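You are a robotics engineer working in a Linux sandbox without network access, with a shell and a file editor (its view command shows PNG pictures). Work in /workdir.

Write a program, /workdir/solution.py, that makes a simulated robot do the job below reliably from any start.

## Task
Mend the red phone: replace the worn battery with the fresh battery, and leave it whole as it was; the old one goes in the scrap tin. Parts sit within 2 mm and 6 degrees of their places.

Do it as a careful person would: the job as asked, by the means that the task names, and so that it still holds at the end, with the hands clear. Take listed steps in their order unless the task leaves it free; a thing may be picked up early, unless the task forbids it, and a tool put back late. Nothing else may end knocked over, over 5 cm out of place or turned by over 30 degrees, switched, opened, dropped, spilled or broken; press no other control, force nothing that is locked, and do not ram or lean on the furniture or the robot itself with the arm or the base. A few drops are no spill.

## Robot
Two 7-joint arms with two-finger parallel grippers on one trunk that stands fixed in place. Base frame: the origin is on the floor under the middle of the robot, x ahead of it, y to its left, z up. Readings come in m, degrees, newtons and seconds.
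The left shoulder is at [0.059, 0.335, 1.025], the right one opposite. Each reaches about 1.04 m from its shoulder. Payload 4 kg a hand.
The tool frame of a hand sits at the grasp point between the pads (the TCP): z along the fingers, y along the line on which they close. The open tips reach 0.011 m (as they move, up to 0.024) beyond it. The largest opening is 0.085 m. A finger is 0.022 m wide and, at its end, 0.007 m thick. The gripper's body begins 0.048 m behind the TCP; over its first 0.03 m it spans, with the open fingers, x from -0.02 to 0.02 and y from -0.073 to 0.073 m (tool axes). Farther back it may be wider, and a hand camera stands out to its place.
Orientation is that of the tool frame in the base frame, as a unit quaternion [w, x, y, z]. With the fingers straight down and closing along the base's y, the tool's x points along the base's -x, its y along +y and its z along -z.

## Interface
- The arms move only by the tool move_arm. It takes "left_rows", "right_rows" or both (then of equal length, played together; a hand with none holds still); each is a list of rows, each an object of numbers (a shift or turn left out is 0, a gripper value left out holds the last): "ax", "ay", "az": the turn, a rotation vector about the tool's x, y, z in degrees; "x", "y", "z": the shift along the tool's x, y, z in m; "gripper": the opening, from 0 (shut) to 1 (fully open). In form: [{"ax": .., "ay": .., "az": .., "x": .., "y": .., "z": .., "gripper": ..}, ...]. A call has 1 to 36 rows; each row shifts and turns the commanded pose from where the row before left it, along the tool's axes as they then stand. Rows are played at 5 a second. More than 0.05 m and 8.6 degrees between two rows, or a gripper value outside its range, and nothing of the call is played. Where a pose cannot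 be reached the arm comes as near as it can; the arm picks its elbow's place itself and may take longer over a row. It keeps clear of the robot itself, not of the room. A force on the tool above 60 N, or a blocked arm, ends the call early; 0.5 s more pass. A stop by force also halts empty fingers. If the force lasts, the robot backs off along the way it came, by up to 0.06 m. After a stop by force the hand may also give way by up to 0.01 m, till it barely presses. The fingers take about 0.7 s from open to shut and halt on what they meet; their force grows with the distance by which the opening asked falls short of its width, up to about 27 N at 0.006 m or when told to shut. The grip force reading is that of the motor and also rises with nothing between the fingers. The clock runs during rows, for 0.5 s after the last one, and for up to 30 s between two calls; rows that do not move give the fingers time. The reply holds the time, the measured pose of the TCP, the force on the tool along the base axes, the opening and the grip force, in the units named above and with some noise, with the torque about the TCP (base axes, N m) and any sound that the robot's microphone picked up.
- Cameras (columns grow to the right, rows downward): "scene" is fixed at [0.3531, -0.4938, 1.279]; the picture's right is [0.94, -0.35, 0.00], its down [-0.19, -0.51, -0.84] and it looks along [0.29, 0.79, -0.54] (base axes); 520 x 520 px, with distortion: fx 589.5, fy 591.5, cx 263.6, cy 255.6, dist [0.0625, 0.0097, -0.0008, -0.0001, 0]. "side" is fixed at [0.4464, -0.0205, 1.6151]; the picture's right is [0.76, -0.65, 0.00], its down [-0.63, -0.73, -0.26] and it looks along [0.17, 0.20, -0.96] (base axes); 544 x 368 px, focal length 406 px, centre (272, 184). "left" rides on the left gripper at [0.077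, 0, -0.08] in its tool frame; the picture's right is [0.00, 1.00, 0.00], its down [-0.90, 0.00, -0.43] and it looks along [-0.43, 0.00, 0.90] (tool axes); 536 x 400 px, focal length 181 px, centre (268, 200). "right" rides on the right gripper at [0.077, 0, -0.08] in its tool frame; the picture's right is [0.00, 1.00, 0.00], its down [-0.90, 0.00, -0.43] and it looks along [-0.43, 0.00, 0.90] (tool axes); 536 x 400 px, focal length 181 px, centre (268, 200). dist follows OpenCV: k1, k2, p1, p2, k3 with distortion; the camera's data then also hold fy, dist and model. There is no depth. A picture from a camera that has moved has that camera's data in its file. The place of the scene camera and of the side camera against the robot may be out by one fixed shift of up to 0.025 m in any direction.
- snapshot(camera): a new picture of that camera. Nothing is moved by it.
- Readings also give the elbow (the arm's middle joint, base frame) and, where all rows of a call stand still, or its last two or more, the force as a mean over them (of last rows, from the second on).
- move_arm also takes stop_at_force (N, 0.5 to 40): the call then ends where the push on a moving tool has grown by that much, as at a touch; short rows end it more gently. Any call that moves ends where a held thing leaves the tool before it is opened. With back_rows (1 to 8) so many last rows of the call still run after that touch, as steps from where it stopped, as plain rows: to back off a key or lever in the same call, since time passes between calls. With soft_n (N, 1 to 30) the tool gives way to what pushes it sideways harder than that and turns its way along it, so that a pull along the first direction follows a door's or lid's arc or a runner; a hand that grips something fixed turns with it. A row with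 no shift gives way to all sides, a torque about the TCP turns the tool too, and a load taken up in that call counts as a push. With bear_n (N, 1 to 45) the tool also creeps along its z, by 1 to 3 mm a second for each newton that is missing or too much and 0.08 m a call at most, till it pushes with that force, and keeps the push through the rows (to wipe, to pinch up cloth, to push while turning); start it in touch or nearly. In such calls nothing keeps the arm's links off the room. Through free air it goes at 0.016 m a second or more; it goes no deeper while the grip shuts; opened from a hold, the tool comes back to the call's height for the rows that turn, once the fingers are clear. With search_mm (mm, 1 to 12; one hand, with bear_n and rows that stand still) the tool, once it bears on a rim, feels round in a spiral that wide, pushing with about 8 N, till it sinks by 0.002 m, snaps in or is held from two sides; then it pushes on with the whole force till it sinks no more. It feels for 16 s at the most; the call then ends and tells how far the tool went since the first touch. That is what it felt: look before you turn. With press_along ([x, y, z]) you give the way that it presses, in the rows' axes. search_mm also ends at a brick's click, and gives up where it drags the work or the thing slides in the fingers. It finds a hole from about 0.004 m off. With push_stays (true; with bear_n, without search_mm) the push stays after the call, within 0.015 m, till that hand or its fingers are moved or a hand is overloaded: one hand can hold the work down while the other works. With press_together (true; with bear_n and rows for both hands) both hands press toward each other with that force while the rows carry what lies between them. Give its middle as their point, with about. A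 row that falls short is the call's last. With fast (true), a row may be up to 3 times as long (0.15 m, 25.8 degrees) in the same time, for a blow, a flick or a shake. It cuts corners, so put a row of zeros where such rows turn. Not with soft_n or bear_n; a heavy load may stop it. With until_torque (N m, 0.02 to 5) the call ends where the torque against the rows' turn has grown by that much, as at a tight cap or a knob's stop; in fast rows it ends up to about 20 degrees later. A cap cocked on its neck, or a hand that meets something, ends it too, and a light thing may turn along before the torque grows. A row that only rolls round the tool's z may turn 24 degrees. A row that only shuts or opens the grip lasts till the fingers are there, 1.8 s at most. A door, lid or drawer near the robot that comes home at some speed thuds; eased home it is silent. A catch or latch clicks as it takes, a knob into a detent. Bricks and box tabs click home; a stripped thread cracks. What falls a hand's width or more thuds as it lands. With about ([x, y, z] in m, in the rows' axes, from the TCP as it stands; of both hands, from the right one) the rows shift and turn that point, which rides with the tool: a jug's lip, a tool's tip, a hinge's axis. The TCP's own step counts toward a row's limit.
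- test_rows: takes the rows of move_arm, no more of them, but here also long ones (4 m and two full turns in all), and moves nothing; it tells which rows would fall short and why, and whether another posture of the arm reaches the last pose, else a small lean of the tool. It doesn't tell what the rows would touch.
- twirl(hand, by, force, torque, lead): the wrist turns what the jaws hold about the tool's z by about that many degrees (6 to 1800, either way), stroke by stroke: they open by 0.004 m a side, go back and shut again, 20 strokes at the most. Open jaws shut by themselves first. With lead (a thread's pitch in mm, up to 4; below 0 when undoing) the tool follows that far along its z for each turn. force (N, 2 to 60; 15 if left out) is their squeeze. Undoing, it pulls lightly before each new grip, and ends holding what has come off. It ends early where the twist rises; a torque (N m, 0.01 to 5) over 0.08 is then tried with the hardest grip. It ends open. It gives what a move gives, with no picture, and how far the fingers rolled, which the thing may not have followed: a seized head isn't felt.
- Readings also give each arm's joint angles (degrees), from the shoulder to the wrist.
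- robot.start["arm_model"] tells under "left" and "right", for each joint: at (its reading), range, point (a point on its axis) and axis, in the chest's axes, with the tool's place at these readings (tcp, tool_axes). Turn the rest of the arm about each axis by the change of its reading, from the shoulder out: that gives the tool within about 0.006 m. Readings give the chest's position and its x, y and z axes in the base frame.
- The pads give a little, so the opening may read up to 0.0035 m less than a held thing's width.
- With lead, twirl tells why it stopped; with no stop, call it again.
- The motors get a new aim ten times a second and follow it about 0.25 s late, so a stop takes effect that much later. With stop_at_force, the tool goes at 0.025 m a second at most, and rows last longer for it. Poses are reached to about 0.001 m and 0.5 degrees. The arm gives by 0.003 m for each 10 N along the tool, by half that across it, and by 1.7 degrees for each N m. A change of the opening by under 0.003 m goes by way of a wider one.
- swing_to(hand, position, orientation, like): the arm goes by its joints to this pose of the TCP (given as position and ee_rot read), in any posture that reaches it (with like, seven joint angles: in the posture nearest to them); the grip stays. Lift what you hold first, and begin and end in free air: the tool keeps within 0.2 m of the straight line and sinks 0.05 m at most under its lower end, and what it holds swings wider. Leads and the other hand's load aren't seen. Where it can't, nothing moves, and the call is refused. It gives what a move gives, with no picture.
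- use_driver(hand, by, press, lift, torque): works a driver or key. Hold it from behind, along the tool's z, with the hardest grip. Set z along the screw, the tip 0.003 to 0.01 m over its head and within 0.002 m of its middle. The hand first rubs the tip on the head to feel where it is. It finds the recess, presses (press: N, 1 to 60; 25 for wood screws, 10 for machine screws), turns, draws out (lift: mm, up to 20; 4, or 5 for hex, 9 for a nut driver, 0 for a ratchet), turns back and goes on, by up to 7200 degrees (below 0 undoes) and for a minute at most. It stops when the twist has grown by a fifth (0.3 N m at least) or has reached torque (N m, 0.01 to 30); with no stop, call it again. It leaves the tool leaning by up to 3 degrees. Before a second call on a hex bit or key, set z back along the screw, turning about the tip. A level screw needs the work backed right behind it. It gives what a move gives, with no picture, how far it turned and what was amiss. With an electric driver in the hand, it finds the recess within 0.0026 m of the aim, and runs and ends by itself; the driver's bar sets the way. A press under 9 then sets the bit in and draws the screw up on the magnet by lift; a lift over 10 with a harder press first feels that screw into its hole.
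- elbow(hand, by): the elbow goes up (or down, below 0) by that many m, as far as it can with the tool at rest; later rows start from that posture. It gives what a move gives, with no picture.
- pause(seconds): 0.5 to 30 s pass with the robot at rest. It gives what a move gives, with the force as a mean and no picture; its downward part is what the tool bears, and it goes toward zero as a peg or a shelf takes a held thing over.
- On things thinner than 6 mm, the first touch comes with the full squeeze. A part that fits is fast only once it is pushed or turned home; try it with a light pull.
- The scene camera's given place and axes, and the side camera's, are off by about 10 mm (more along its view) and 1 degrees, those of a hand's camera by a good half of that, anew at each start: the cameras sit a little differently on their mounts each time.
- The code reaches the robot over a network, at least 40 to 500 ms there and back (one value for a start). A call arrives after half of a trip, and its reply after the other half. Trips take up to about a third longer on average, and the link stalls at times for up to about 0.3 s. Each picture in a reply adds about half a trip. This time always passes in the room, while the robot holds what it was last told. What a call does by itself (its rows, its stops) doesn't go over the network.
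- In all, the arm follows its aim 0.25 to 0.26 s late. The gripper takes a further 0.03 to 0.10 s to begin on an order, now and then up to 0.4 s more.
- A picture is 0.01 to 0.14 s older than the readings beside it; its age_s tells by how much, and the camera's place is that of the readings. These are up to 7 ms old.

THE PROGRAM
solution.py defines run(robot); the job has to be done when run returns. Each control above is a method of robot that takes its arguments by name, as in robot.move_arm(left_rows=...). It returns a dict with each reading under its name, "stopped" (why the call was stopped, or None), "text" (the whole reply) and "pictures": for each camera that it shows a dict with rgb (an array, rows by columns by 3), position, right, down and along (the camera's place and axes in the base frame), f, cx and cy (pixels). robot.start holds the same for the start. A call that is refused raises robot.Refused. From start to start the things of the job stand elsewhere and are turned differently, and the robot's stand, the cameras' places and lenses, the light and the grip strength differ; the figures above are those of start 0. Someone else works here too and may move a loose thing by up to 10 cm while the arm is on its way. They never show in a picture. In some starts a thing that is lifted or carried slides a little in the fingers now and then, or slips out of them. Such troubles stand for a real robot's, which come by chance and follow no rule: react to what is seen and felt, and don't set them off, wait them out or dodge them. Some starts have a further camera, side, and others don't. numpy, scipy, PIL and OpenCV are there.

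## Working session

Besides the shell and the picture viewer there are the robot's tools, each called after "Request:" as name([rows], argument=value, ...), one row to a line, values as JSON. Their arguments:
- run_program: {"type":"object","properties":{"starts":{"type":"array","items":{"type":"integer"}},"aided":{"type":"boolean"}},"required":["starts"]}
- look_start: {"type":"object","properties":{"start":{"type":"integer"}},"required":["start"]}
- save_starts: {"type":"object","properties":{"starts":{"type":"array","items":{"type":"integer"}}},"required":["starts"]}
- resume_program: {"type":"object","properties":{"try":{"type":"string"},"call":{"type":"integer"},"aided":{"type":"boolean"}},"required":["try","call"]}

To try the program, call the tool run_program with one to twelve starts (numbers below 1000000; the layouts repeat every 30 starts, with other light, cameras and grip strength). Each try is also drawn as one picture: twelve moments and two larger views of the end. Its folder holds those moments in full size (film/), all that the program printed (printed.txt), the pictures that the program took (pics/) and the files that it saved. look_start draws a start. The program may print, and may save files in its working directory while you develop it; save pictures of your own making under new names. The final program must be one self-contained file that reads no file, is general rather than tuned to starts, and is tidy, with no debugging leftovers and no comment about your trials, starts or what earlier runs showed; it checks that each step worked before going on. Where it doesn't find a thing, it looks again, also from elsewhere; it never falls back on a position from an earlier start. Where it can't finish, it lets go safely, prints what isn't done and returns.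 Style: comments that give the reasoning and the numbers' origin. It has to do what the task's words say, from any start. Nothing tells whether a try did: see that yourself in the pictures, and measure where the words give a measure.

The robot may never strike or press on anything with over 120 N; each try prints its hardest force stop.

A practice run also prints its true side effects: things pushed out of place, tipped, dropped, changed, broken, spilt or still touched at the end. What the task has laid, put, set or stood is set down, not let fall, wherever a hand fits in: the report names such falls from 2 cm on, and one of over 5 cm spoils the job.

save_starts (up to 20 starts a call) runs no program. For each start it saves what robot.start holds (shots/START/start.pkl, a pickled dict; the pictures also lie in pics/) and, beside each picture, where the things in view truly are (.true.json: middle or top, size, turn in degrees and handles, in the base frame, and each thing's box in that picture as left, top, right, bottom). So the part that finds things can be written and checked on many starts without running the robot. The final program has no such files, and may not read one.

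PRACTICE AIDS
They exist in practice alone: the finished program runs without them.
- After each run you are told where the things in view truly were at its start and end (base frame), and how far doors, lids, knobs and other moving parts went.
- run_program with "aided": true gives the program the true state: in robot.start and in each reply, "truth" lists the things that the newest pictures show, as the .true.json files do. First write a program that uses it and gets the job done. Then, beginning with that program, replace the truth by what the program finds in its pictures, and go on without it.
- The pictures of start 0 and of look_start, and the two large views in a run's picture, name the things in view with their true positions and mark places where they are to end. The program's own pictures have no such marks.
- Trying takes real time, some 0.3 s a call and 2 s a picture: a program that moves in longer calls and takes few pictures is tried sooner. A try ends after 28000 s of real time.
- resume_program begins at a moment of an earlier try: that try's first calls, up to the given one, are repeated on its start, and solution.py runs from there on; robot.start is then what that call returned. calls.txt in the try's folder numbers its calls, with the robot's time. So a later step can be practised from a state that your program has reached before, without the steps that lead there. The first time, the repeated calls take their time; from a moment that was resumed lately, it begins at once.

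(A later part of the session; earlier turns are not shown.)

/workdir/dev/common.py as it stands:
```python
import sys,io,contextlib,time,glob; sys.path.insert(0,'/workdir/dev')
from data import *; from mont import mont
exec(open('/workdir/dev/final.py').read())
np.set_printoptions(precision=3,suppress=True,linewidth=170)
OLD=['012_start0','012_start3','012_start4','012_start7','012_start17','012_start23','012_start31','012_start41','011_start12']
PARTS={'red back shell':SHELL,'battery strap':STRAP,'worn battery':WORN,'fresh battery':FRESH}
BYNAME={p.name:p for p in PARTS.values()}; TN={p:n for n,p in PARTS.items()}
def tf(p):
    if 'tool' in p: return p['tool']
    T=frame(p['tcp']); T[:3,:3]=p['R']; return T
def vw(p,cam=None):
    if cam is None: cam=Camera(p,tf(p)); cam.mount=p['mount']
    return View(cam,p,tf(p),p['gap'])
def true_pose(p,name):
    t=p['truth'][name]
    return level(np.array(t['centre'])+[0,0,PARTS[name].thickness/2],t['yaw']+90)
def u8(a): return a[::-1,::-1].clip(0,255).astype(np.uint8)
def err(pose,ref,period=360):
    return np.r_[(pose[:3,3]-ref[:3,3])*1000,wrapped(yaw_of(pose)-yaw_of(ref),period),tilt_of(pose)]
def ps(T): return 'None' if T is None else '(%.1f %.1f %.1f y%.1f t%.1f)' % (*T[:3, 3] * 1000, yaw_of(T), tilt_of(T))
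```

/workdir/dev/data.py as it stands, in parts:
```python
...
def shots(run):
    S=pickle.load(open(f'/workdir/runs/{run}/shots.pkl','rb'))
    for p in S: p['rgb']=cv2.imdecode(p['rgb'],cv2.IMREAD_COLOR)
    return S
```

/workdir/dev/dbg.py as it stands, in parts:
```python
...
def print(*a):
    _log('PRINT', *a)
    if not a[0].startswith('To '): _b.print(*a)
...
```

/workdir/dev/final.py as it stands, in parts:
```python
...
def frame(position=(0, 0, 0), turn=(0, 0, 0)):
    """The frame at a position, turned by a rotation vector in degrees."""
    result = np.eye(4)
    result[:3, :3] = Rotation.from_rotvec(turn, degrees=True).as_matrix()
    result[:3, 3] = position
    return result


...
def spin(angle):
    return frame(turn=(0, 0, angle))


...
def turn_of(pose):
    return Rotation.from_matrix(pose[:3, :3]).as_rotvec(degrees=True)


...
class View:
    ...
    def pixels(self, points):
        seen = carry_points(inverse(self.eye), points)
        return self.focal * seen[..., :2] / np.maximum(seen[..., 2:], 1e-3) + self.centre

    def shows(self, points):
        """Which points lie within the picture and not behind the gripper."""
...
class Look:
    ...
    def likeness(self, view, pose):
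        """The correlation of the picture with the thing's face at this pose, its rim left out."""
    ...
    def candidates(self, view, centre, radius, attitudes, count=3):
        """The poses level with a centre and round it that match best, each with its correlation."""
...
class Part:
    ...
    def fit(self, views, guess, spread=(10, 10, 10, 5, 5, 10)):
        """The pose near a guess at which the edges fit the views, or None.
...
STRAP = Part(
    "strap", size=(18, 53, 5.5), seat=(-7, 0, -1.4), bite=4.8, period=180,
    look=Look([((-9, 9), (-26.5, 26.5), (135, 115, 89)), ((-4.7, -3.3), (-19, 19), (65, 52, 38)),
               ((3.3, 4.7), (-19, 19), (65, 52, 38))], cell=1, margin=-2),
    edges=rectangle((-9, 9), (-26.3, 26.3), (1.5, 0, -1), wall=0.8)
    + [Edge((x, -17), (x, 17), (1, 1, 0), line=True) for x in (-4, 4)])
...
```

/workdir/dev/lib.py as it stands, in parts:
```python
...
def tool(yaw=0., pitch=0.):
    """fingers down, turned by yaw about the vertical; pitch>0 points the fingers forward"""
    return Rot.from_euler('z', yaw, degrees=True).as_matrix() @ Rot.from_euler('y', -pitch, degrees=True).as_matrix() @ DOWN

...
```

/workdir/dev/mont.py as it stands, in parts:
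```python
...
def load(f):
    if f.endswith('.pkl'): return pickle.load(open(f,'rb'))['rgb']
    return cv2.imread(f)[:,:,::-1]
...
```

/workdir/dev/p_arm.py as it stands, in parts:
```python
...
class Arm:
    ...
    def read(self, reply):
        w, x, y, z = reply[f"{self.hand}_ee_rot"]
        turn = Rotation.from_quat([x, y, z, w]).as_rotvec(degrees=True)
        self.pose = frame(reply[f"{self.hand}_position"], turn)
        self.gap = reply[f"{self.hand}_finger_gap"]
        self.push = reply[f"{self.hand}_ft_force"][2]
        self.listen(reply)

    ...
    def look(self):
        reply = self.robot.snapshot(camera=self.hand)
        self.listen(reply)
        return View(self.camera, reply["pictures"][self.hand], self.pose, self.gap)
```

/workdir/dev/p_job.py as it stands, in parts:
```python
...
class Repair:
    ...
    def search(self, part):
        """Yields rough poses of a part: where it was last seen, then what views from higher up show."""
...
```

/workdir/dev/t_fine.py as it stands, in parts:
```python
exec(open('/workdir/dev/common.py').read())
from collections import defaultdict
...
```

```bash
cd /workdir/runs; sed -n '/#62 PRINT/,/#135/p' 021_start14/log.txt | cut -c1-200; echo ......; sed -n '/#152 PRINT/,$p' 021_start21/log.txt | cut -c1-200; echo .....;  sed -n '/#546 PRINT/,$p' 021_start22/log.txt | cut -c1-200; echo ....; sed -n '/#64 PRINT/,/#110 PRINT/p' 021_start24/log.txt | cut -c1-200
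```

```text
 123.6 #62 PRINT To take off the back shell: the back shell slipped from the fingers.
 125.2 #63 set_gap 66.3 at (553.7 144.9 803.0 y76.9 t2.6) tips 784.1 F [-0.5, 0.7, -0.7]
 125.2 #63 == lay_aside back shell () elbow max 0.4501
 131.8 #67 measure from (554.1 143.0 788.8 y76.9 t0.0) -> (565.3 141.2 759.2 y66.9 t29.9)true(568 140 758.8 y67 t24)
 139.2 #71 locate_tin (614.2 273.3 743.6 y-6.0 t0.0) {'top': [0.615, 0.275, 0.744], 'yaw': -94.0}
 139.2 #71 spot (532.1 141.8 747.1 y90.0 t0.0)
 149.8 #74       move_arm ['stopped in row 10'] [0.5655, 0.1425, 0.788] [-0.4, -0.2, 0.8] 0.0201
 152.9 #75 draw [-25.  -0.   0.] to (540.0 141.3 778.3 y66.9 t0.2)
 152.9 #75 PRINT To take off the back shell: the fingers found no room round the back shell.
 154.5 #76 set_gap 28.2 at (539.8 141.1 778.6 y66.9 t0.2) tips 754.7 F [-1.2, 0.6, 0.8]
 156.3 #77 == lay_aside back shell () elbow max 0.4501
 163.2 #81 measure from (540.3 141.2 759.2 y66.9 t29.9) -> (568.0 140.2 757.7 y68.0 t26.2)true(570 139 758.8 y68 t24)
 170.2 #85 locate_tin (614.5 277.7 743.6 y-2.0 t0.0) {'top': [0.615, 0.275, 0.744], 'yaw': -94.0}
 170.2 #85 spot (532.1 143.8 747.1 y90.0 t0.0)
 180.8 #88       move_arm ['stopped in row 9 '] [0.5678, 0.1396, 0.7887] [0.3, 0.1, 0.3] 0.0201
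 184.0 #89 draw [-25.  -0.   0.] to (542.5 140.5 778.7 y68.0 t0.1)
 184.0 #89 PRINT To take off the back shell: the fingers found no room round the back shell.
 185.6 #90 set_gap 28.0 at (541.9 140.1 778.7 y68.1 t0.0) tips 754.8 F [-2.4, 0.7, 0.4]
 187.3 #91 == lay_aside back shell () elbow max 0.4501
 194.7 #95 measure from (543.0 140.2 757.7 y68.0 t26.2) -> (568.9 139.0 757.8 y69.4 t25.5)true(571 139 758.8 y70 t24)
 201.7 #99 locate_tin (614.2 273.3 743.6 y-6.0 t0.0) {'top': [0.615, 0.275, 0.744], 'yaw': -94.0}
 201.7 #99 spot (532.1 141.8 747.1 y90.0 t0.0)
 212.2 #102       move_arm ['stopped in row 9 '] [0.5694, 0.1387, 0.7888] [-0.7, 0.1, 1.6] 0.02
 215.4 #103 draw [-25.  -0.   0.] to (543.8 137.9 778.7 y69.5 t0.3)
 215.4 #103 PRINT To take off the back shell: the fingers found no room round the back shell.
 216.9 #104 set_gap 27.9 at (543.5 138.0 778.2 y69.6 t0.3) tips 754.2 F [-2.1, 0.2, 1.8]
 218.7 #105 == lay_aside back shell () elbow max 0.4501
 225.6 #109 measure from (543.9 139.0 757.8 y69.4 t25.5) -> (569.8 138.4 758.2 y70.5 t24.8)true(571 138 758.8 y71 t24)
 232.7 #113 locate_tin (614.5 277.7 743.6 y-2.0 t0.0) {'top': [0.615, 0.275, 0.744], 'yaw': -94.0}
 232.7 #113 spot (532.1 143.8 747.1 y90.0 t0.0)
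 244.0 #117 reach_round True span 58 goal (564.5 140.3 770.4 y70.5 t24.8) deeper -1.3 F 3.1
 246.3 #118 set_gap 58.1 at (563.6 140.0 771.6 y70.4 t24.5) tips 738.9 F [-1.0, 1.2, 2.6]
 250.6 #121 measure_grip (569.4 138.4 799.1 y70.4 t24.2) true(570 139 799.8 y70 t24) hand [-0.6 -0.3 15. ]
 253.1 #123 measure_grip (531.7 145.5 786.6 y90.1 t0.0) true(531 145 787.8 y90 t0) hand [-0.9 -0.3 15.1]
 258.0 #125       move_arm ['stopped in row 8 '] [0.5329, 0.1433, 0.7616] [0.1, -0.4, 0.0] 0.0581
 258.0 #125 height_over -0.6 at (533.3 144.2 746.5 y90.1 t0.0) F 0.0
 259.6 #126 set_gap 66.3 at (532.9 143.2 761.7 y90.2 t0.5) tips 743.9 F [0.2, 0.0, 0.6]
 263.3 #129 see (533.1 144.2 746.5 y90.0 t0.3)true(533 144 747.8 y90 t0)
 263.3 #129 == lay_aside strap () elbow max 0.4501
 269.4 #133 measure from (671.1 149.9 769.2 y0.0 t0.0) -> (671.1 149.7 769.2 y0.3 t0.0)true(671 150 769.8 y0 t0)
 275.5 #137 locate_tin (614.5 277.7 743.6 y-2.0 t0.0) {'top': [0.615, 0.275, 0.744], 'yaw': -94.0}
 275.5 #137 spot (562.1 47.8 745.1 y90.0 t0.0)
 285.1 #141 reach_round True span 53 goal (671.1 149.7 784.9 y0.3 t0.0) deeper -0.0 F 0.4
 287.6 #142       move_arm ['heard: pop'] [0.6717, 0.1501, 0.7853] [1.0, 0.4, 0.5] 0.0528
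 287.6 #142 set_gap 52.8 at (671.7 150.1 785.3 y-0.0 t0.3) tips 764.6 F [1.0, 0.4, 0.5]
 291.3 #145 measure_grip (669.9 149.6 784.4 y-0.2 t0.0) true(670 150 784.8 y0 t0) hand [ 0.8 -0.3 16.8]
 291.3 #145 DROP strap at [0.6347, 0.1165, 0.8014] [([0.658, 0.113, 0.757], -80.0, 34)]
 295.0 #146       move_arm [''] [0.6347, 0.1165, 0.8014] [-0.5, -0.4, 0.1] 0.0453
 295.0 #146 PRINT To take off the strap: the strap slipped from the fingers.
 296.6 #147 set_gap 61.6 at (634.7 116.6 801.4 y30.3 t0.2) tips 782.7 F [0.5, 0.4, 0.5]
 296.6 #147 == lay_aside strap () elbow max 0.4501
 299.8 #149 measure from (634.1 115.9 784.6 y30.1 t0.0) -> Nonetrue(658 113 759.8 y10 t34)
 313.5 #155 measure from (665.2 109.3 746.5 y167.7 t2.8) -> (658.1 111.5 758.9 y189.3 t33.2)true(658 113 759.8 y10 t34)
 320.1 #159 locate_tin (614.2 273.3 743.6 y-6.0 t0.0) {'top': [0.615, 0.275, 0.744], 'yaw': -94.0}
 320.1 #159 spot (562.1 45.8 745.1 y90.0 t0.0)
 331.0 #163       move_arm ['stopped in row 8 '] [0.66, 0.1051, 0.7842] [1.2, 0.4, 1.4] 0.0268
 331.0 #163 reach_round False span 18 goal (659.0 105.6 781.0 y99.2 t16.2) deeper -3.2 F 1.4
 338.6 #168       move_arm ['stopped in row 7 '] [0.6577, 0.1139, 0.7899] [0.0, -0.6, 0.7] 0.0261
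 338.6 #168 reach_round False span 18 goal (657.6 114.4 786.8 y99.2 t16.2) deeper -3.1 F 0.7
 347.1 #173 reach_round True span 18 goal (660.5 96.9 775.2 y99.2 t16.2) deeper -0.1 F 0.1
 349.6 #174 set_gap 18.1 at (661.1 96.1 775.2 y99.3 t16.4) tips 748.6 F [-0.3, -0.4, -0.6]
 352.0 #175 DROP strap at [0.6605, 0.0973, 0.8058] [([0.658, 0.114, 0.758], -77.0, 34)]
 355.1 #176       move_arm [''] [0.6605, 0.0973, 0.8058] [-0.4, 0.4, -0.4] 0.0102
 355.1 #176 PRINT To take off the strap: the strap slipped from the fingers.
 356.7 #177 set_gap 26.4 at (660.5 97.2 805.8 y99.3 t16.4) tips 779.6 F [-0.2, -0.5, -0.7]
 356.7 #177 == lay_aside strap () elbow max 0.4501
 359.8 #179 measure from (657.5 112.7 789.5 y9.3 t0.0) -> Nonetrue(658 114 760.8 y13 t34)
 382.4 #185 measure from (658.3 112.6 759.1 y12.9 t34.6) -> (658.9 112.8 758.2 y12.5 t34.0)true(658 114 760.8 y13 t34)
 388.8 #189 locate_tin (614.2 273.3 743.6 y-6.0 t0.0) {'top': [0.615, 0.275, 0.744], 'yaw': -94.0}
 388.8 #189 spot (562.1 45.8 745.1 y90.0 t0.0)
 399.7 #193       move_arm ['stopped in row 7 '] [0.6596, 0.1054, 0.7836] [0.6, 0.4, 1.4] 0.0263
 399.7 #193 reach_round False span 18 goal (659.2 106.5 780.2 y100.8 t17.1) deeper -3.6 F 1.4
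 407.2 #198       move_arm ['stopped in row 6 '] [0.6575, 0.1141, 0.7904] [0.2, -0.7, 1.0] 0.0263
 407.2 #198 reach_round False span 18 goal (657.3 115.1 786.1 y100.8 t17.1) deeper -4.4 F 1.0
 415.4 #203 reach_round True span 18 goal (661.1 97.9 774.3 y100.8 t17.1) deeper -0.3 F 0.0
 417.7 #204 set_gap 17.9 at (661.3 97.7 774.3 y100.9 t17.3) tips 747.1 F [-0.3, -1.6, 0.6]
 422.1 #207 measure_grip (659.5 112.7 800.9 y11.7 t35.9) true(658 116 801.8 y13 t35) hand [-8.7 -0.6 17.9]
 422.1 #207 DROP strap at [0.5774, 0.0511, 0.8059] [([0.578, 0.06, 0.743], 9.0, 0)]
 427.5 #208       move_arm [''] [0.5774, 0.0511, 0.8059] [-0.1, -0.2, -0.6] 0.0104
 427.5 #208 PRINT To take off the strap: the strap slipped from the fingers.
 429.1 #209 set_gap 26.2 at (577.4 51.1 805.9 y171.7 t15.6) tips 777.7 F [0.0, -0.4, 0.2]
 429.1 #209 == lay_aside strap () elbow max 0.4501
 435.3 #211 measure from (573.7 54.6 786.6 y81.5 t0.0) -> Nonetrue(578 60 745.8 y99 t0)
 447.1 #217 measure from (578.3 60.1 745.0 y99.2 t0.8) -> (578.6 59.8 745.9 y99.1 t0.0)true(578 60 745.8 y99 t0)
 447.1 #217 == scrap worn battery () elbow max 0.4501
 451.8 #219 locate_tin (614.2 273.3 743.6 y-6.0 t0.0) {'top': [0.615, 0.275, 0.744], 'yaw': -94.0}
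 460.2 #223 measure from (671.1 149.9 767.9 y0.0 t0.0) -> (671.6 149.9 767.9 y0.1 t0.0)true(671 150 768.2 y0 t0)
 467.4 #227 reach_round True span 45 goal (671.6 149.9 785.6 y0.1 t0.0) deeper -0.1 F -0.1
 469.7 #228 set_gap 45.4 at (671.5 149.8 785.5 y0.1 t0.2) tips 763.5 F [-0.2, 1.2, 0.9]
 472.1 #229       move_arm ['heard: pop'] [0.6714, 0.1498, 0.7962] [0.0, 1.1, 0.1] 0.0454
 473.5 #231 measure_grip (671.0 149.7 782.6 y0.1 t0.0) true(671 150 784.2 y0 t0) hand [-0.1 -0.2 18.7]
 475.8 #233 measure_grip (614.1 273.8 783.8 y0.1 t0.0) true(614 274 785.2 y0 t0) hand [-0.1 -0.2 18.7]
 480.6 #235       move_arm ['stopped in row 9 '] [0.6145, 0.2734, 0.7657] [1.0, -0.3, 0.5] 0.0454
 480.6 #235 height_over -1.1 at (614.6 273.3 747.0 y0.1 t0.0) F 0.5
 482.1 #236 set_gap 53.3 at (614.4 273.4 765.7 y0.1 t0.2) tips 745.1 F [-0.1, 0.7, -0.2]
 486.1 #239 see (614.9 273.4 747.0 y0.0 t0.7)true(614 274 748.2 y0 t0)
 488.8 #241 locate_tin (614.5 277.7 743.6 y-2.0 t0.0) {'top': [0.615, 0.275, 0.744], 'yaw': -94.0}
 488.8 #241 == put_on fresh battery () elbow max 0.4501
 504.7 #247 measure from (666.0 40.9 754.1 y1.5 t0.4) -> (665.8 42.1 755.2 y2.1 t0.0)true(665 42 756.2 y2 t0)
 512.5 #251 reach_round True span 45 goal (665.8 42.1 772.9 y2.1 t0.0) deeper 0.6 F -0.7
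 514.8 #252 set_gap 45.2 at (665.6 41.9 772.6 y1.9 t0.2) tips 750.6 F [1.0, -0.5, 0.1]
 518.8 #255 measure_grip (666.6 42.7 784.7 y1.8 t0.0) true(666 43 786.2 y2 t0) hand [-0.1 -0.3 17.2]
 520.9 #257 measure_grip (669.7 149.4 784.0 y0.2 t0.0) true(669 150 785.2 y0 t0) hand [-0.1 -0.3 17.2]
 522.6 #259 measure_grip (670.5 150.0 777.3 y0.2 t0.0) true(670 150 778.2 y0 t0) hand [-0.1 -0.3 17.2]
 526.6 #261       move_arm ['stopped in row 9 '] [0.6714, 0.1495, 0.7853] [-0.6, 0.1, -1.0] 0.0452
 528.4 #262 height_over 0.1 at (671.5 149.3 768.0 y0.2 t0.0) F 3.8
 530.4 #263 set_gap 53.1 at (671.4 149.5 785.3 y0.3 t0.1) tips 764.8 F [0.4, -0.5, 0.0]
 537.0 #267       move_arm ['heard: snap', 'stopped in row 6 '] [0.6713, 0.1497, 0.7922] [-0.6, 0.5, 0.0] 0.0203
 540.5 #269 press_on 0.0 over, latched 1
 542.7 #271 see (670.8 149.7 768.0 y0.2 t0.8)true(671 150 768.2 y0 t0)
 542.7 #271 == put_on strap () elbow max 0.4501
 548.7 #275 measure from (578.6 59.8 745.9 y99.1 t0.0) -> (578.6 60.0 745.1 y98.9 t0.0)true(578 60 745.8 y99 t0)
 562.7 #283 reach_round True span 53 goal (578.6 60.0 760.8 y98.9 t0.0) deeper -1.4 F 3.1
 565.1 #284 set_gap 53.0 at (580.5 60.5 763.5 y99.0 t0.7) tips 742.6 F [2.1, 0.5, 4.9]
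 569.4 #287 measure_grip (578.5 59.8 785.2 y98.6 t0.0) true(578 60 786.8 y99 t1) hand [-0.2 -0.2 19. ]
 569.4 #287 DROP strap at [0.6574, 0.1367, 0.8048] [([0.644, 0.106, 0.758], -112.0, 146)]
 574.5 #288       move_arm [''] [0.6574, 0.1367, 0.8048] [-0.1, 0.2, 0.8] 0.0451
 574.5 #288 PRINT To put on the strap: the strap slipped from the fingers.
 576.1 #289 set_gap 61.2 at (657.4 136.7 804.8 y15.4 t0.3) tips 785.9 F [0.1, -0.4, -0.5]
 576.1 #289 == put_on strap () elbow max 0.4501
 579.5 #291 measure from (657.7 136.5 785.8 y15.1 t0.0) -> Nonetrue(644 106 760.8 y-22 t146)
 755.5 #315 PRINT Stopped: the strap is not to be seen. Not done: put on the strap; put on the back shell.
 770.9 #317 end; elbow max 0.4501 cpu 217
......
 329.3 #152 PRINT To take off the strap: the strap slipped from the fingers.
 331.2 #153 set_gap 61.1 at (674.6 133.4 802.5 y45.0 t0.1) tips 783.7 F [0.6, 0.8, 0.1]
 331.2 #153 == lay_aside strap () elbow max 0.4438
 334.6 #155 measure from (674.3 132.6 785.6 y44.6 t0.0) -> Nonetrue(670 135 760.8 y1 t35)
 346.6 #159 measure from (675.8 134.2 746.5 y17.7 t3.7) -> Nonetrue(670 135 760.8 y1 t35)
 366.1 #165 measure from (670.1 131.3 762.2 y180.9 t32.4) -> (672.2 135.6 754.9 y185.4 t29.1)true(670 135 760.8 y1 t35)
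 372.8 #169 locate_tin (652.4 246.0 743.4 y2.0 t0.0) {'top': [0.654, 0.247, 0.744], 'yaw': -87.0}
 372.8 #169 spot (678.2 167.9 744.9 y89.7 t0.0)
 382.7 #172 PRINT To take off the strap: the strap has moved.
 384.7 #173 set_gap 34.5 at (671.2 143.6 788.5 y95.2 t15.2) tips 763.1 F [-0.5, 0.7, -0.4]
 386.4 #174 == lay_aside strap () elbow max 0.4438
 393.1 #178 measure from (672.2 135.6 754.9 y185.4 t29.1) -> (671.0 133.9 758.0 y185.5 t29.3)true(670 135 760.8 y1 t35)
 399.7 #182 locate_tin (652.4 246.0 743.4 y2.0 t0.0) {'top': [0.654, 0.247, 0.744], 'yaw': -87.0}
 399.7 #182 spot (650.2 166.0 744.9 y89.7 t0.0)
 411.6 #186       move_arm ['stopped in row 6 '] [0.6708, 0.1406, 0.7871] [-0.3, 0.6, 1.5] 0.0262
 411.6 #186 reach_round False span 18 goal (671.4 139.0 779.9 y94.4 t14.4) deeper -7.4 F 1.5
 420.2 #191 reach_round True span 18 goal (670.5 148.2 774.7 y94.4 t14.4) deeper 0.8 F 0.0
 422.7 #192 set_gap 18.0 at (670.7 147.1 774.4 y94.5 t14.4) tips 747.5 F [-0.7, 0.1, 0.0]
 427.2 #195 measure_grip (670.7 135.7 802.3 y5.6 t31.9) true(670 137 801.8 y6 t36) hand [10.2 -0.4 15.7]
 431.8 #197 measure_grip (649.7 165.6 785.4 y89.4 t0.0) true(646 165 785.8 y90 t4) hand [10.8 -0.6 15.5]
 434.7 #198 DROP strap at [0.6449, 0.166, 0.7663] [([0.647, 0.166, 0.743], 0.0, 0)]
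 438.3 #199       move_arm [''] [0.6449, 0.166, 0.7663] [0.0, 1.4, 2.7] 0.0178
 438.3 #199 height_over 3.4 at (650.5 166.4 748.3 y90.0 t0.3) F 2.7
 438.3 #199 PRINT To take off the strap: the place for the strap does not feel as it looked.
 447.3 #201       move_arm ['the left upper arm leant on something, up to 45 N', 'hardest press of base, trunk or arm so far: 40 N', 'stops so far: 1', 'stopped in row 31 (left hand): the arm was bloc
 448.3 #202       move_arm ['the left upper arm leant on something, up to 57 N', 'hardest press of base, trunk or arm so far: 50 N', 'stops so far: 2', 'stopped in row 2 (left hand): the arm was block
 450.7 #203       move_arm ['the left upper arm leant on something, up to 50 N', 'hardest press of base, trunk or arm so far: 50 N', 'stops so far: 2'] [0.6656, 0.1407, 0.8086] [-0.9, -0.6, 0.2] 0.026
 450.7 #203 set_gap 26.1 at (665.6 140.7 808.6 y-30.4 t33.5) tips 777.5 F [-0.9, -0.6, 0.2]
 450.7 #203 == lay_aside strap () elbow max 0.4905
 454.5 #204       move_arm ['the left upper arm leant on something, up to 14 N', 'hardest press of base, trunk or arm so far: 50 N', 'stops so far: 2'] [0.6611, 0.139, 0.8409] [-0.1, 0.0, 0.8] 0.0851
 454.5 #205 measure from (658.9 129.8 795.8 y242.6 t0.0) -> Nonetrue(677 179 745.8 y258 t180)
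 456.8 #206       move_arm ['hardest press of base, trunk or arm so far: 50 N', 'stops so far: 2'] [0.6584, 0.1292, 0.8392] [0.3, 0.2, 0.3] 0.0851
 473.8 #208       move_arm ['hardest press of base, trunk or arm so far: 50 N', 'stops so far: 2'] [0.6591, 0.129, 0.8399] [-0.3, 0.2, 0.2] 0.0851
 491.6 #210       move_arm ['hardest press of base, trunk or arm so far: 50 N', 'stops so far: 2'] [0.6586, 0.1293, 0.8393] [0.0, -0.1, 0.5] 0.0851
 510.8 #212       move_arm ['hardest press of base, trunk or arm so far: 50 N', 'stops so far: 2'] [0.6598, 0.0396, 0.86] [-0.3, -0.9, 0.0] 0.0851
 526.4 #214       move_arm ['hardest press of base, trunk or arm so far: 50 N', 'stops so far: 2'] [0.6593, 0.2179, 0.8617] [0.2, -0.8, 0.0] 0.0851
 542.4 #216       move_arm ['hardest press of base, trunk or arm so far: 50 N', 'stops so far: 2'] [0.5682, 0.1332, 0.8603] [0.0, 0.3, -0.9] 0.0851
 557.3 #218       move_arm ['hardest press of base, trunk or arm so far: 50 N', 'stops so far: 2'] [0.5716, 0.0199, 0.8582] [-0.1, 0.1, 0.1] 0.0851
 572.1 #220       move_arm ['hardest press of base, trunk or arm so far: 50 N', 'stops so far: 2'] [0.5689, 0.2384, 0.8583] [-0.8, 0.1, 0.6] 0.0851
 587.3 #222       move_arm ['hardest press of base, trunk or arm so far: 50 N', 'stops so far: 2'] [0.7073, 0.1282, 0.8383] [0.4, 0.2, 0.7] 0.0851
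 603.0 #224       move_arm ['hardest press of base, trunk or arm so far: 50 N', 'stops so far: 2'] [0.6599, 0.0781, 0.8298] [0.4, -0.2, 0.1] 0.0851
 618.6 #226       move_arm ['hardest press of base, trunk or arm so far: 50 N', 'stops so far: 2'] [0.6597, 0.1811, 0.8296] [0.3, -0.3, 0.1] 0.0851
 633.7 #228       move_arm ['hardest press of base, trunk or arm so far: 50 N', 'stops so far: 2'] [0.5869, 0.1329, 0.8288] [0.2, 0.4, -0.1] 0.0851
 633.7 #229 PRINT Stopped: the strap is not to be seen. Not done: take off the strap; put the worn battery in the scrap tin; put in the fresh battery; put on the strap; put on the back shell.
 648.8 #230       move_arm ['hardest press of base, trunk or arm so far: 50 N', 'stops so far: 2'] [0.5574, 0.1478, 0.9516] [-0.7, 0.2, 0.0] 0.0851
 648.8 #231 end; elbow max 0.4905 cpu 201
.....
1153.5 #546 PRINT To put on the strap: the strap slipped from the fingers.
1155.2 #547 set_gap 61.2 at (632.1 139.1 801.6 y37.4 t0.3) tips 782.6 F [0.3, 0.7, -0.2]
1155.2 #547 == put_on strap () elbow max 0.3922
1158.5 #549 measure from (632.8 139.4 785.1 y37.3 t0.0) -> Nonetrue(622 155 748.8 y43 t7)
1174.2 #555 measure from (620.7 154.6 752.9 y44.9 t2.3) -> Nonetrue(622 155 748.8 y43 t7)
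1186.5 #561 measure from (622.3 154.4 750.5 y43.5 t6.6) -> Nonetrue(622 155 748.8 y43 t7)
1198.9 #565 measure from (623.3 155.5 751.3 y42.9 t7.2) -> Nonetrue(622 155 748.8 y43 t7)
1225.5 #571 measure from (620.5 157.9 756.1 y43.2 t3.3) -> Nonetrue(622 155 748.8 y43 t7)
1284.5 #583 measure from (622.4 154.8 752.1 y43.0 t8.1) -> Nonetrue(622 155 748.8 y43 t7)
1314.9 #589 PRINT Stopped: the strap is not to be seen. Not done: put on the strap; put on the back shell.
1329.5 #591 end; elbow max 0.4207 cpu 220
....
 120.0 #64 PRINT To take off the strap: the strap slipped from the fingers.
 121.7 #65 set_gap 61.0 at (648.3 135.0 800.7 y45.6 t0.3) tips 781.9 F [-0.6, 0.5, -0.1]
 121.7 #65 == lay_aside strap () elbow max 0.4581
 125.0 #67 measure from (648.8 135.4 784.5 y45.6 t0.0) -> Nonetrue(651 138 760.8 y43 t35)
 135.9 #73 measure from (654.0 137.5 757.7 y55.0 t6.5) -> (650.2 139.6 759.9 y43.7 t35.1)true(651 138 760.8 y43 t35)
 142.7 #77 locate_tin (660.3 264.8 743.5 y-30.0 t0.0) {'top': [0.661, 0.266, 0.744], 'yaw': -120.0}
 142.7 #77 spot (626.1 169.9 745.0 y90.1 t0.0)
 153.2 #80 PRINT To take off the strap: the strap has moved.
 155.0 #81 set_gap 33.7 at (646.0 148.2 792.4 y131.1 t18.3) tips 765.3 F [-0.9, -0.2, -0.3]
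 156.6 #82 == lay_aside strap () elbow max 0.4581
 159.5 #84 measure from (650.2 139.6 759.9 y43.7 t35.1) -> Nonetrue(651 138 760.8 y43 t35)
 172.8 #90 measure from (653.8 137.7 757.9 y53.9 t6.9) -> (650.6 139.1 759.9 y44.6 t33.8)true(651 138 760.8 y43 t35)
 179.6 #94 locate_tin (660.3 264.8 743.5 y-30.0 t0.0) {'top': [0.661, 0.266, 0.744], 'yaw': -120.0}
 179.6 #94 spot (626.1 169.9 745.0 y90.1 t0.0)
 190.1 #97 PRINT To take off the strap: the strap has moved.
 191.8 #98 set_gap 33.7 at (646.3 147.6 794.1 y131.7 t16.9) tips 766.9 F [0.4, 0.5, -0.5]
 193.4 #99 == lay_aside strap () elbow max 0.4581
 200.0 #103 measure from (650.6 139.1 759.9 y44.6 t33.8) -> (650.4 138.8 760.6 y44.4 t34.4)true(651 138 760.8 y43 t35)
 206.5 #107 locate_tin (660.3 264.8 743.5 y-30.0 t0.0) {'top': [0.661, 0.266, 0.744], 'yaw': -120.0}
 206.5 #107 spot (626.1 169.9 745.0 y90.1 t0.0)
 217.1 #110 PRINT To take off the strap: the strap has moved.
```

```bash
cd /workdir/runs; python3 - <<'EOF'
import glob,re,numpy as np
for f in sorted(glob.glob('01[2-7]_*/log.txt')+glob.glob('020_*/log.txt')):
    cur=None; prev=None; out=[]
    for l in open(f):
        m=re.search(r'== (\w+) ([a-z ]+?) \(',l)
        if m: cur=m.group(1)[:3]+':'+m.group(2); prev=None
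        m=re.search(r'measure_grip.*hand \[(.*)\]',l)
        if m:
            v=np.array(m.group(1).split(),float)
            if prev is None:
                if abs(v[0])>2.5: out.append('%s first x=%.1f'%(cur,v[0]))
            elif np.abs(v-prev).max()>1: out.append('%s slid %s'%(cur,np.round(v-prev,1)))
            prev=v
        if 'left the tool' in l: out.append('%s OUT@%s'%(cur,l.split()[0]))
    print(f[:-8],out)
EOF
```

```text
012_start0 []
012_start17 []
012_start23 []
012_start3 []
012_start31 []
012_start4 []
012_start41 []
012_start7 ['None OUT@#', 'None OUT@LOST']
016_start4 []
017_start10 ['scr:worn battery first x=12.0', 'scr:worn battery slid [0.1 0.  1.6]', 'scr:worn battery first x=-11.6', 'put:back shell OUT@533.6']
017_start13 ['lay:back shell OUT@93.1', 'scr:worn battery OUT@240.3', 'scr:worn battery OUT@309.7', 'scr:worn battery first x=12.1', 'scr:worn battery first x=-11.7', 'put:fresh battery slid [0.  0.  2.4]']
017_start2 []
017_start5 ['lay:back shell OUT@82.6', 'lay:strap slid [-0.1  0.   1.3]', 'scr:worn battery OUT@212.4']
017_start6 ['lay:strap slid [0.2 0.1 1.7]', 'scr:worn battery OUT@194.4', 'put:strap first x=2.6']
017_start7 ['put:strap first x=3.0']
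017_start8 []
017_start9 []
020_start100 []
020_start101 []
020_start102 []
020_start103 []
020_start104 []
020_start105 ['scr:worn battery OUT@183.2']
020_start106 []
020_start107 ['put:fresh battery slid [ 0.  -0.1  2. ]', 'put:fresh battery OUT@247.0']
020_start108 []
020_start109 ['put:strap slid [ 0.2 -0.1  1.2]']
020_start110 []
020_start111 ['scr:worn battery OUT@169.1', 'scr:worn battery OUT@414.5', 'put:fresh battery OUT@467.9']
```

```bash
cd /workdir/dev; cat data.py mont.py; cat > /tmp/v1.py <<'EOF'
exec(open('/workdir/dev/common.py').read())
ims=[]
for run,ns in (('021_start22',(551,553,555,559,561,563,565)),('021_start21',(163,165,172,176,178)),('021_start24',(71,73,80,84))):
    for p in shots(run):
        if p['n'] in ns:
            v=vw(p); t=p['truth'].get('battery strap')
            if not t: print('no truth',p['n']); continue
            c=v.pixels(np.array(t['centre'])).round().astype(int)
            im=np.pad(p['rgb'],((70,70),(70,70),(0,0)))[c[1]:c[1]+140,c[0]:c[0]+140]
            im=cv2.resize(im,None,fx=2.5,fy=2.5,interpolation=cv2.INTER_CUBIC); cv2.putText(im,'%s %d %s'%(run[-2:],p['n'],p['tag'][-22:]),(2,14),0,0.5,(255,255,0),1)
            ims.append(im)
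while len(ims)%4: ims.append(0*ims[0])
cv2.imwrite('/tmp/m.png',np.vstack([np.hstack(ims[i:i+4]) for i in range(0,len(ims),4)])[...,::-1])
print(t)
EOF
python3 /tmp/v1.py
```

```text
import pickle,cv2,numpy as np
def shots(run):
    S=pickle.load(open(f'/workdir/runs/{run}/shots.pkl','rb'))
    for p in S: p['rgb']=cv2.imdecode(p['rgb'],cv2.IMREAD_COLOR)
    return S
import sys,pickle,cv2,numpy as np
def load(f):
    if f.endswith('.pkl'): return pickle.load(open(f,'rb'))['rgb']
    return cv2.imread(f)[:,:,::-1]
def mont(ims,out,cols=2):
    h=max(i.shape[0] for i in ims); w=max(i.shape[1] for i in ims)
    rows=(len(ims)+cols-1)//cols
    M=np.zeros((rows*h,cols*w,3),np.uint8)
    for k,i in enumerate(ims):
        if i.ndim==2: i=np.dstack([i]*3)
        M[(k//cols)*h:(k//cols)*h+i.shape[0],(k%cols)*w:(k%cols)*w+i.shape[1]]=i
    cv2.imwrite(out,M[:,:,::-1])
if __name__=='__main__':
    # out scale cols crop(x0,y0,x1,y1|-) files
    out,sc,cols,crop=sys.argv[1],float(sys.argv[2]),int(sys.argv[3]),sys.argv[4]
    ims=[]
    for f in sys.argv[5:]:
        i=load(f)
        if crop!='-':
            x0,y0,x1,y1=map(int,crop.split(',')); i=i[y0:y1,x0:x1]
        if 'side' not in f and 'scene' not in f and 'film' not in f: i=i[::-1,::-1]
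        ims.append(cv2.resize(np.ascontiguousarray(i),None,fx=sc,fy=sc,interpolation=cv2.INTER_CUBIC))
    mont(ims,out,cols)
{'name': 'battery strap', 'centre': [0.651, 0.138, 0.758], 'size': [0.053, 0.018, 0.006], 'yaw': -47.0, 'tilt': 35, 'foot_top_z': [0.74, 0.776]}
```

View /tmp/m.png

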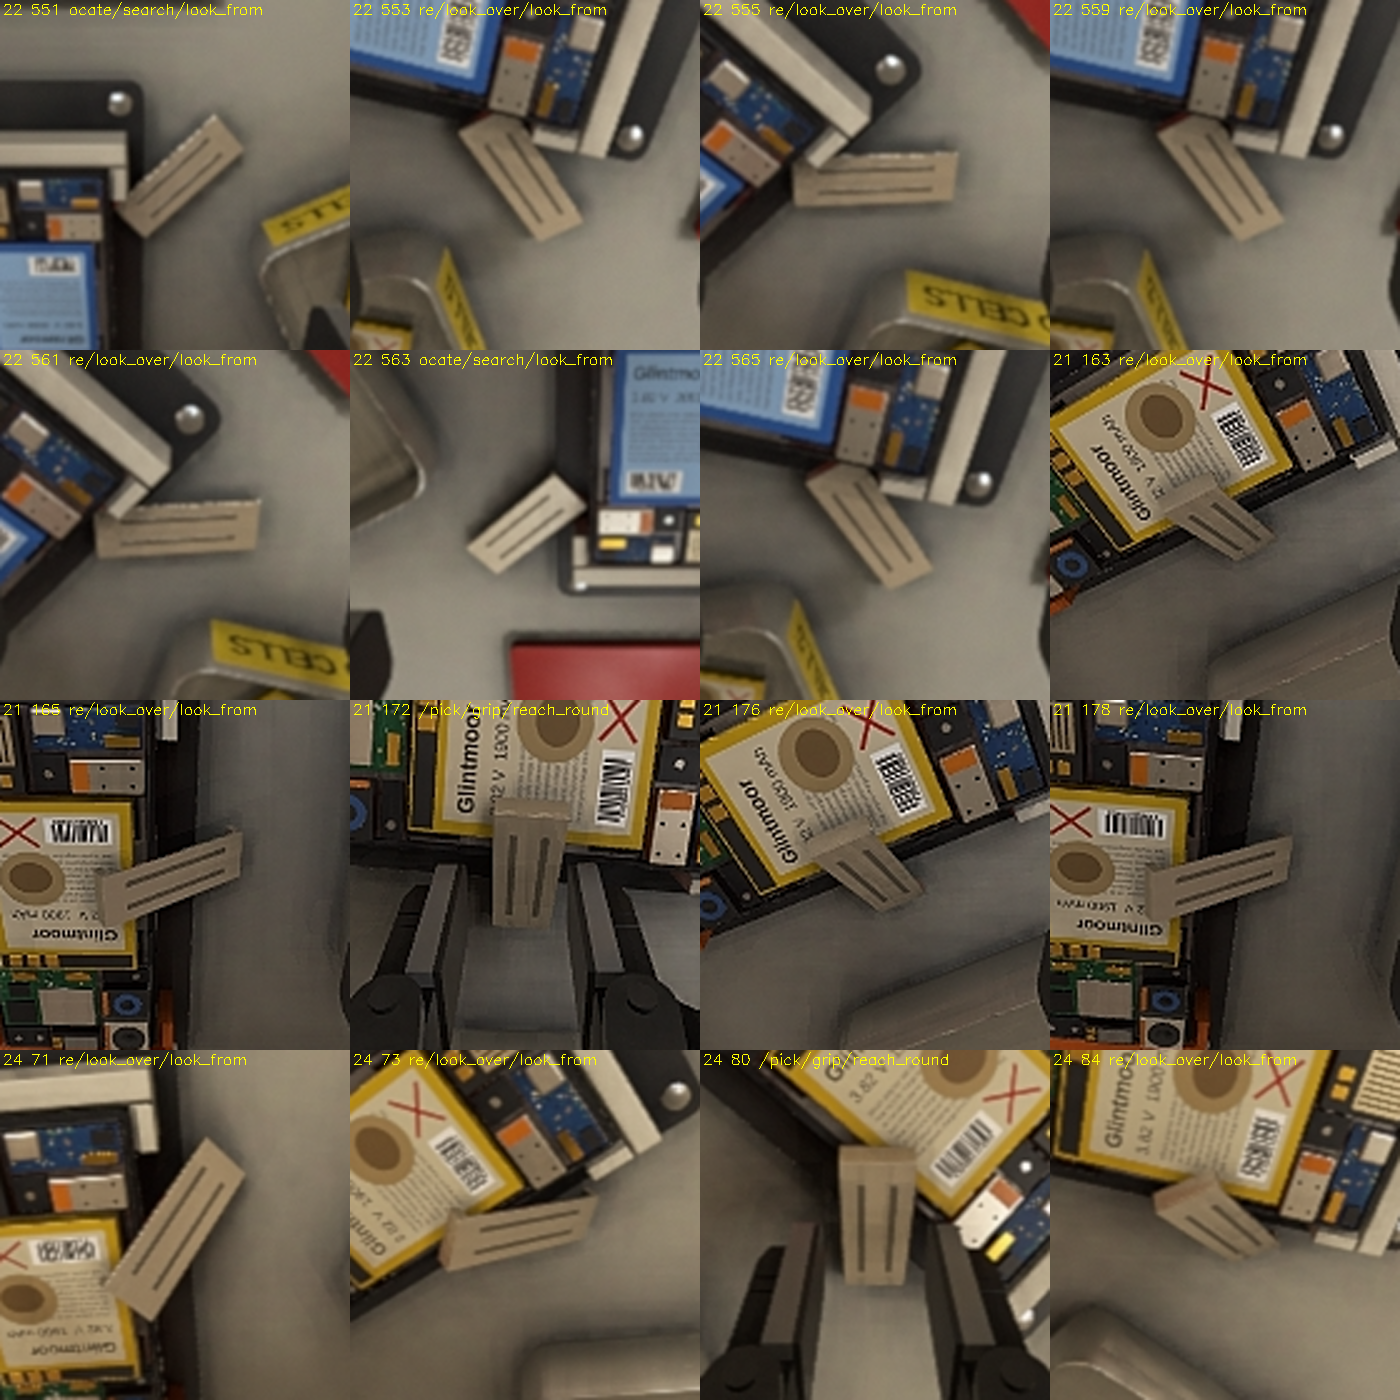

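```bash
cd /workdir/dev; cat > /tmp/v2.py <<'EOF'
exec(open('/workdir/dev/common.py').read())
S={p['n']:p for p in shots('021_start22')}
rough=frame((0.6223,0.1544,0.7505))@spin(43.5)
for n in (553,555,559,561,565):
    v=vw(S[n])
    att=[frame(turn=turn_of(rough)) @ spin(a) for a in range(-24,25,6)]
    for sc,g in STRAP.look.candidates(v,rough[:3,3],0.03,att):
        f=STRAP.fit([v],g)
        print(n,'%.2f'%sc,ps(g),ps(f),None if f is None else '%.2f'%STRAP.look.likeness(v,f), '%.2f'%STRAP.look.likeness(v,g))
    print(S[n]['tag'], ps(S[n]['tool']))
EOF
python3 /tmp/v2.py
```

```text
553 0.44 (622.3 154.4 750.5 y43.5 t0.0) (622.1 155.2 749.2 y43.4 t6.5) 0.72 0.52
553 0.26 (632.3 165.4 750.5 y43.5 t0.0) None None 0.32
553 0.26 (609.3 157.4 750.5 y43.5 t0.0) None None 0.29
put_on/locate/measure/look_over/look_from (619.9 154.8 803.2 y104.7 t0.2)
555 0.42 (622.3 154.4 750.5 y49.5 t0.0) (622.0 154.8 749.4 y45.5 t3.4) 0.58 0.40
555 0.29 (609.3 155.4 750.5 y49.5 t0.0) None None 0.31
555 0.27 (626.3 169.4 750.5 y49.5 t0.0) None None 0.30
put_on/locate/measure/look_over/look_from (621.5 154.5 799.7 y44.9 t0.1)
559 0.44 (622.3 154.4 750.5 y43.5 t0.0) (623.6 153.7 749.9 y44.5 t2.8) 0.44 0.53
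559 0.26 (631.3 166.4 750.5 y43.5 t0.0) None None 0.32
559 0.24 (614.3 163.4 750.5 y43.5 t0.0) (612.0 165.5 749.0 y45.2 t1.2) 0.46 0.40
put_on/locate/measure/look_over/look_from (623.5 154.5 801.2 y103.5 t0.1)
561 0.43 (622.3 154.4 750.5 y49.5 t0.0) (621.7 154.8 749.8 y45.5 t3.3) 0.58 0.43
561 0.29 (609.3 155.4 750.5 y49.5 t0.0) None None 0.31
561 0.26 (626.3 169.4 750.5 y49.5 t0.0) None None 0.29
put_on/locate/measure/look_over/look_from (621.3 155.0 799.7 y43.5 t0.3)
565 0.46 (622.3 154.4 750.5 y43.5 t0.0) (623.5 153.7 749.7 y44.5 t3.0) 0.50 0.55
565 0.26 (631.3 166.4 750.5 y43.5 t0.0) None None 0.32
565 0.25 (613.3 163.4 750.5 y43.5 t0.0) (613.3 164.1 748.8 y45.0 t1.6) 0.47 0.42
put_on/locate/measure/look_over/look_from (622.9 154.8 801.4 y103.0 t0.0)
```

```bash
cd /workdir/dev; cat > /tmp/v3.py <<'EOF'
exec(open('/workdir/dev/common.py').read())
import collections
R=collections.defaultdict(list)
for run in sorted(glob.glob('/workdir/runs/020_*')+glob.glob('/workdir/runs/017_*')+glob.glob('/workdir/runs/021_*')):
    run=run.split('/')[-1]; out=collections.defaultdict(list)
    for p in shots(run):
        if not p['tag'].endswith('look_over/look_from') or not p['part']: continue
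        part=BYNAME[p['part']]; t=p['truth'].get(TN[part])
        if not t or t['tilt']>1: continue
        v=vw(p); T=true_pose(p,TN[part])
        if np.linalg.norm(T[:2,3]-v.tool[:2,3])>0.02: continue
        f=part.fit([v],T)
        out[part.name].append(-1 if f is None else part.look.likeness(v,f))
    print(run,{k[:5]:'%.2f/%.2f'%(min(x),np.median(x)) for k,x in out.items()})
EOF
time python3 /tmp/v3.py
```

```text
017_start10 {}
017_start13 {}
017_start2 {}
017_start5 {}
017_start6 {}
017_start7 {}
017_start8 {}
017_start9 {}
020_start100 {'back ': '0.72/0.75', 'strap': '0.86/0.88', 'worn ': '0.84/0.84', 'fresh': '0.84/0.88'}
020_start101 {'back ': '0.72/0.74', 'strap': '0.87/0.89', 'worn ': '0.83/0.83', 'fresh': '0.83/0.85'}
020_start102 {'back ': '0.78/0.80', 'strap': '0.87/0.92', 'worn ': '0.90/0.91', 'fresh': '0.94/0.95'}
020_start103 {'back ': '0.80/0.82', 'strap': '0.87/0.94', 'worn ': '0.91/0.91', 'fresh': '0.95/0.96'}
020_start104 {'back ': '0.75/0.80', 'strap': '0.90/0.93', 'worn ': '0.87/0.89', 'fresh': '0.94/0.94'}
020_start105 {'back ': '0.69/0.75', 'strap': '0.83/0.86', 'worn ': '0.81/0.83', 'fresh': '0.85/0.87'}
020_start106 {'back ': '0.80/0.81', 'strap': '0.84/0.92', 'worn ': '0.91/0.92', 'fresh': '0.94/0.95'}
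020_start107 {'back ': '0.69/0.73', 'strap': '0.86/0.88', 'worn ': '0.80/0.82', 'fresh': '0.86/0.87'}
020_start108 {'back ': '0.81/0.82', 'strap': '0.90/0.94', 'worn ': '0.90/0.90', 'fresh': '0.94/0.95'}
020_start109 {'back ': '0.77/0.78', 'strap': '0.86/0.89', 'worn ': '0.88/0.88', 'fresh': '0.93/0.94'}
020_start110 {'back ': '0.78/0.83', 'strap': '0.84/0.92', 'worn ': '0.89/0.89', 'fresh': '0.93/0.94'}
020_start111 {'back ': '0.79/0.81', 'strap': '0.90/0.92', 'worn ': '0.88/0.89', 'fresh': '0.92/0.94'}
021_start14 {'back ': '0.76/0.77', 'strap': '0.89/0.92', 'worn ': '0.86/0.87', 'fresh': '0.89/0.90'}
021_start19 {'back ': '0.67/0.78', 'strap': '0.83/0.88', 'worn ': '0.78/0.86', 'fresh': '0.91/0.93'}
021_start21 {'back ': '0.75/0.75', 'strap': '0.89/0.90'}
021_start22 {'back ': '0.80/0.81', 'strap': '0.90/0.93', 'worn ': '0.88/0.91', 'fresh': '0.94/0.96'}
021_start24 {'back ': '0.80/0.81', 'strap': '0.92/0.93'}
021_start25 {'back ': '0.75/0.75', 'strap': '0.87/0.88', 'worn ': '0.80/0.83'}
021_start26 {'back ': '0.77/0.80', 'strap': '0.89/0.91', 'worn ': '0.89/0.90', 'fresh': '0.93/0.95'}
021_start27 {'back ': '0.78/0.81', 'strap': '0.89/0.90', 'worn ': '0.89/0.89', 'fresh': '0.93/0.94'}
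real	1m3.860s
user	0m36.302s
sys	0m18.780s
```

```bash
cd /workdir/dev; cat > /tmp/mk.py <<'EOF'
exec(open('/workdir/dev/common.py').read())
D=[]
for run in sorted(glob.glob('/workdir/runs/02[01]_*')+glob.glob('/workdir/runs/01[89]_*')):
    run=run.split('/')[-1]
    try: S=shots(run)
    except Exception as e: print(run,e); continue
    for i,p in enumerate(S):
        t=p['truth'].get('battery strap')
        if p['part']!='strap' or not t or p['held']: continue
        p['run']=run; p['rgb']=cv2.imencode('.png',p['rgb'])[1]; D.append(p)
pickle.dump(D,open('/tmp/strap.pkl','wb')); print(len(D))
import collections
print(collections.Counter((p['run'],p['truth']['battery strap']['tilt']) for p in D if p['truth']['battery strap']['tilt']>1))
EOF
python3 /tmp/mk.py
cat > /tmp/v4.py <<'EOF'
exec(open('/workdir/dev/common.py').read())
D=pickle.load(open('/tmp/strap.pkl','rb'))
ims=[]
for p in D:
    t=p['truth']['battery strap']
    if p['run'] in ('020_start102','020_start107') and 'measure/look_over' in p['tag'] or (t['tilt']>90 and len(ims)<16 and p['n']%4==1):
        p['rgb']=cv2.imdecode(p['rgb'],cv2.IMREAD_COLOR); v=vw(p)
        c=v.pixels(np.array(t['centre'])).round().astype(int)
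        if not v.shows(np.array([t['centre']]))[0]: continue
        im=np.pad(p['rgb'],((50,50),(50,50),(0,0)))[c[1]:c[1]+100,c[0]:c[0]+100]
        im=cv2.resize(im,None,fx=3.5,fy=3.5,interpolation=cv2.INTER_CUBIC); cv2.putText(im,'%s %d t%d'%(p['run'],p['n'],t['tilt']),(2,14),0,0.5,(255,255,0),1)
        ims.append(im)
ims=ims[:16]
while len(ims)%4: ims.append(0*ims[0])
cv2.imwrite('/tmp/m.png',np.vstack([np.hstack(ims[i:i+4]) for i in range(0,len(ims),4)])[...,::-1])
EOF
python3 /tmp/v4.py
```

```text
643
Counter({('021_start24', 35): 80, ('019_start14', 34): 33, ('019_start19', 35): 24, ('021_start22', 7): 22, ('021_start14', 34): 18, ('019_start19', 36): 17, ('021_start21', 35): 15, ('018_start18', 180): 14, ('019_start22', 158): 14, ('021_start14', 146): 14, ('021_start21', 180): 14, ('018_start14', 27): 8, ('019_start19', 34): 8, ('019_start14', 36): 6, ('019_start14', 3): 5, ('019_start14', 35): 4})
```

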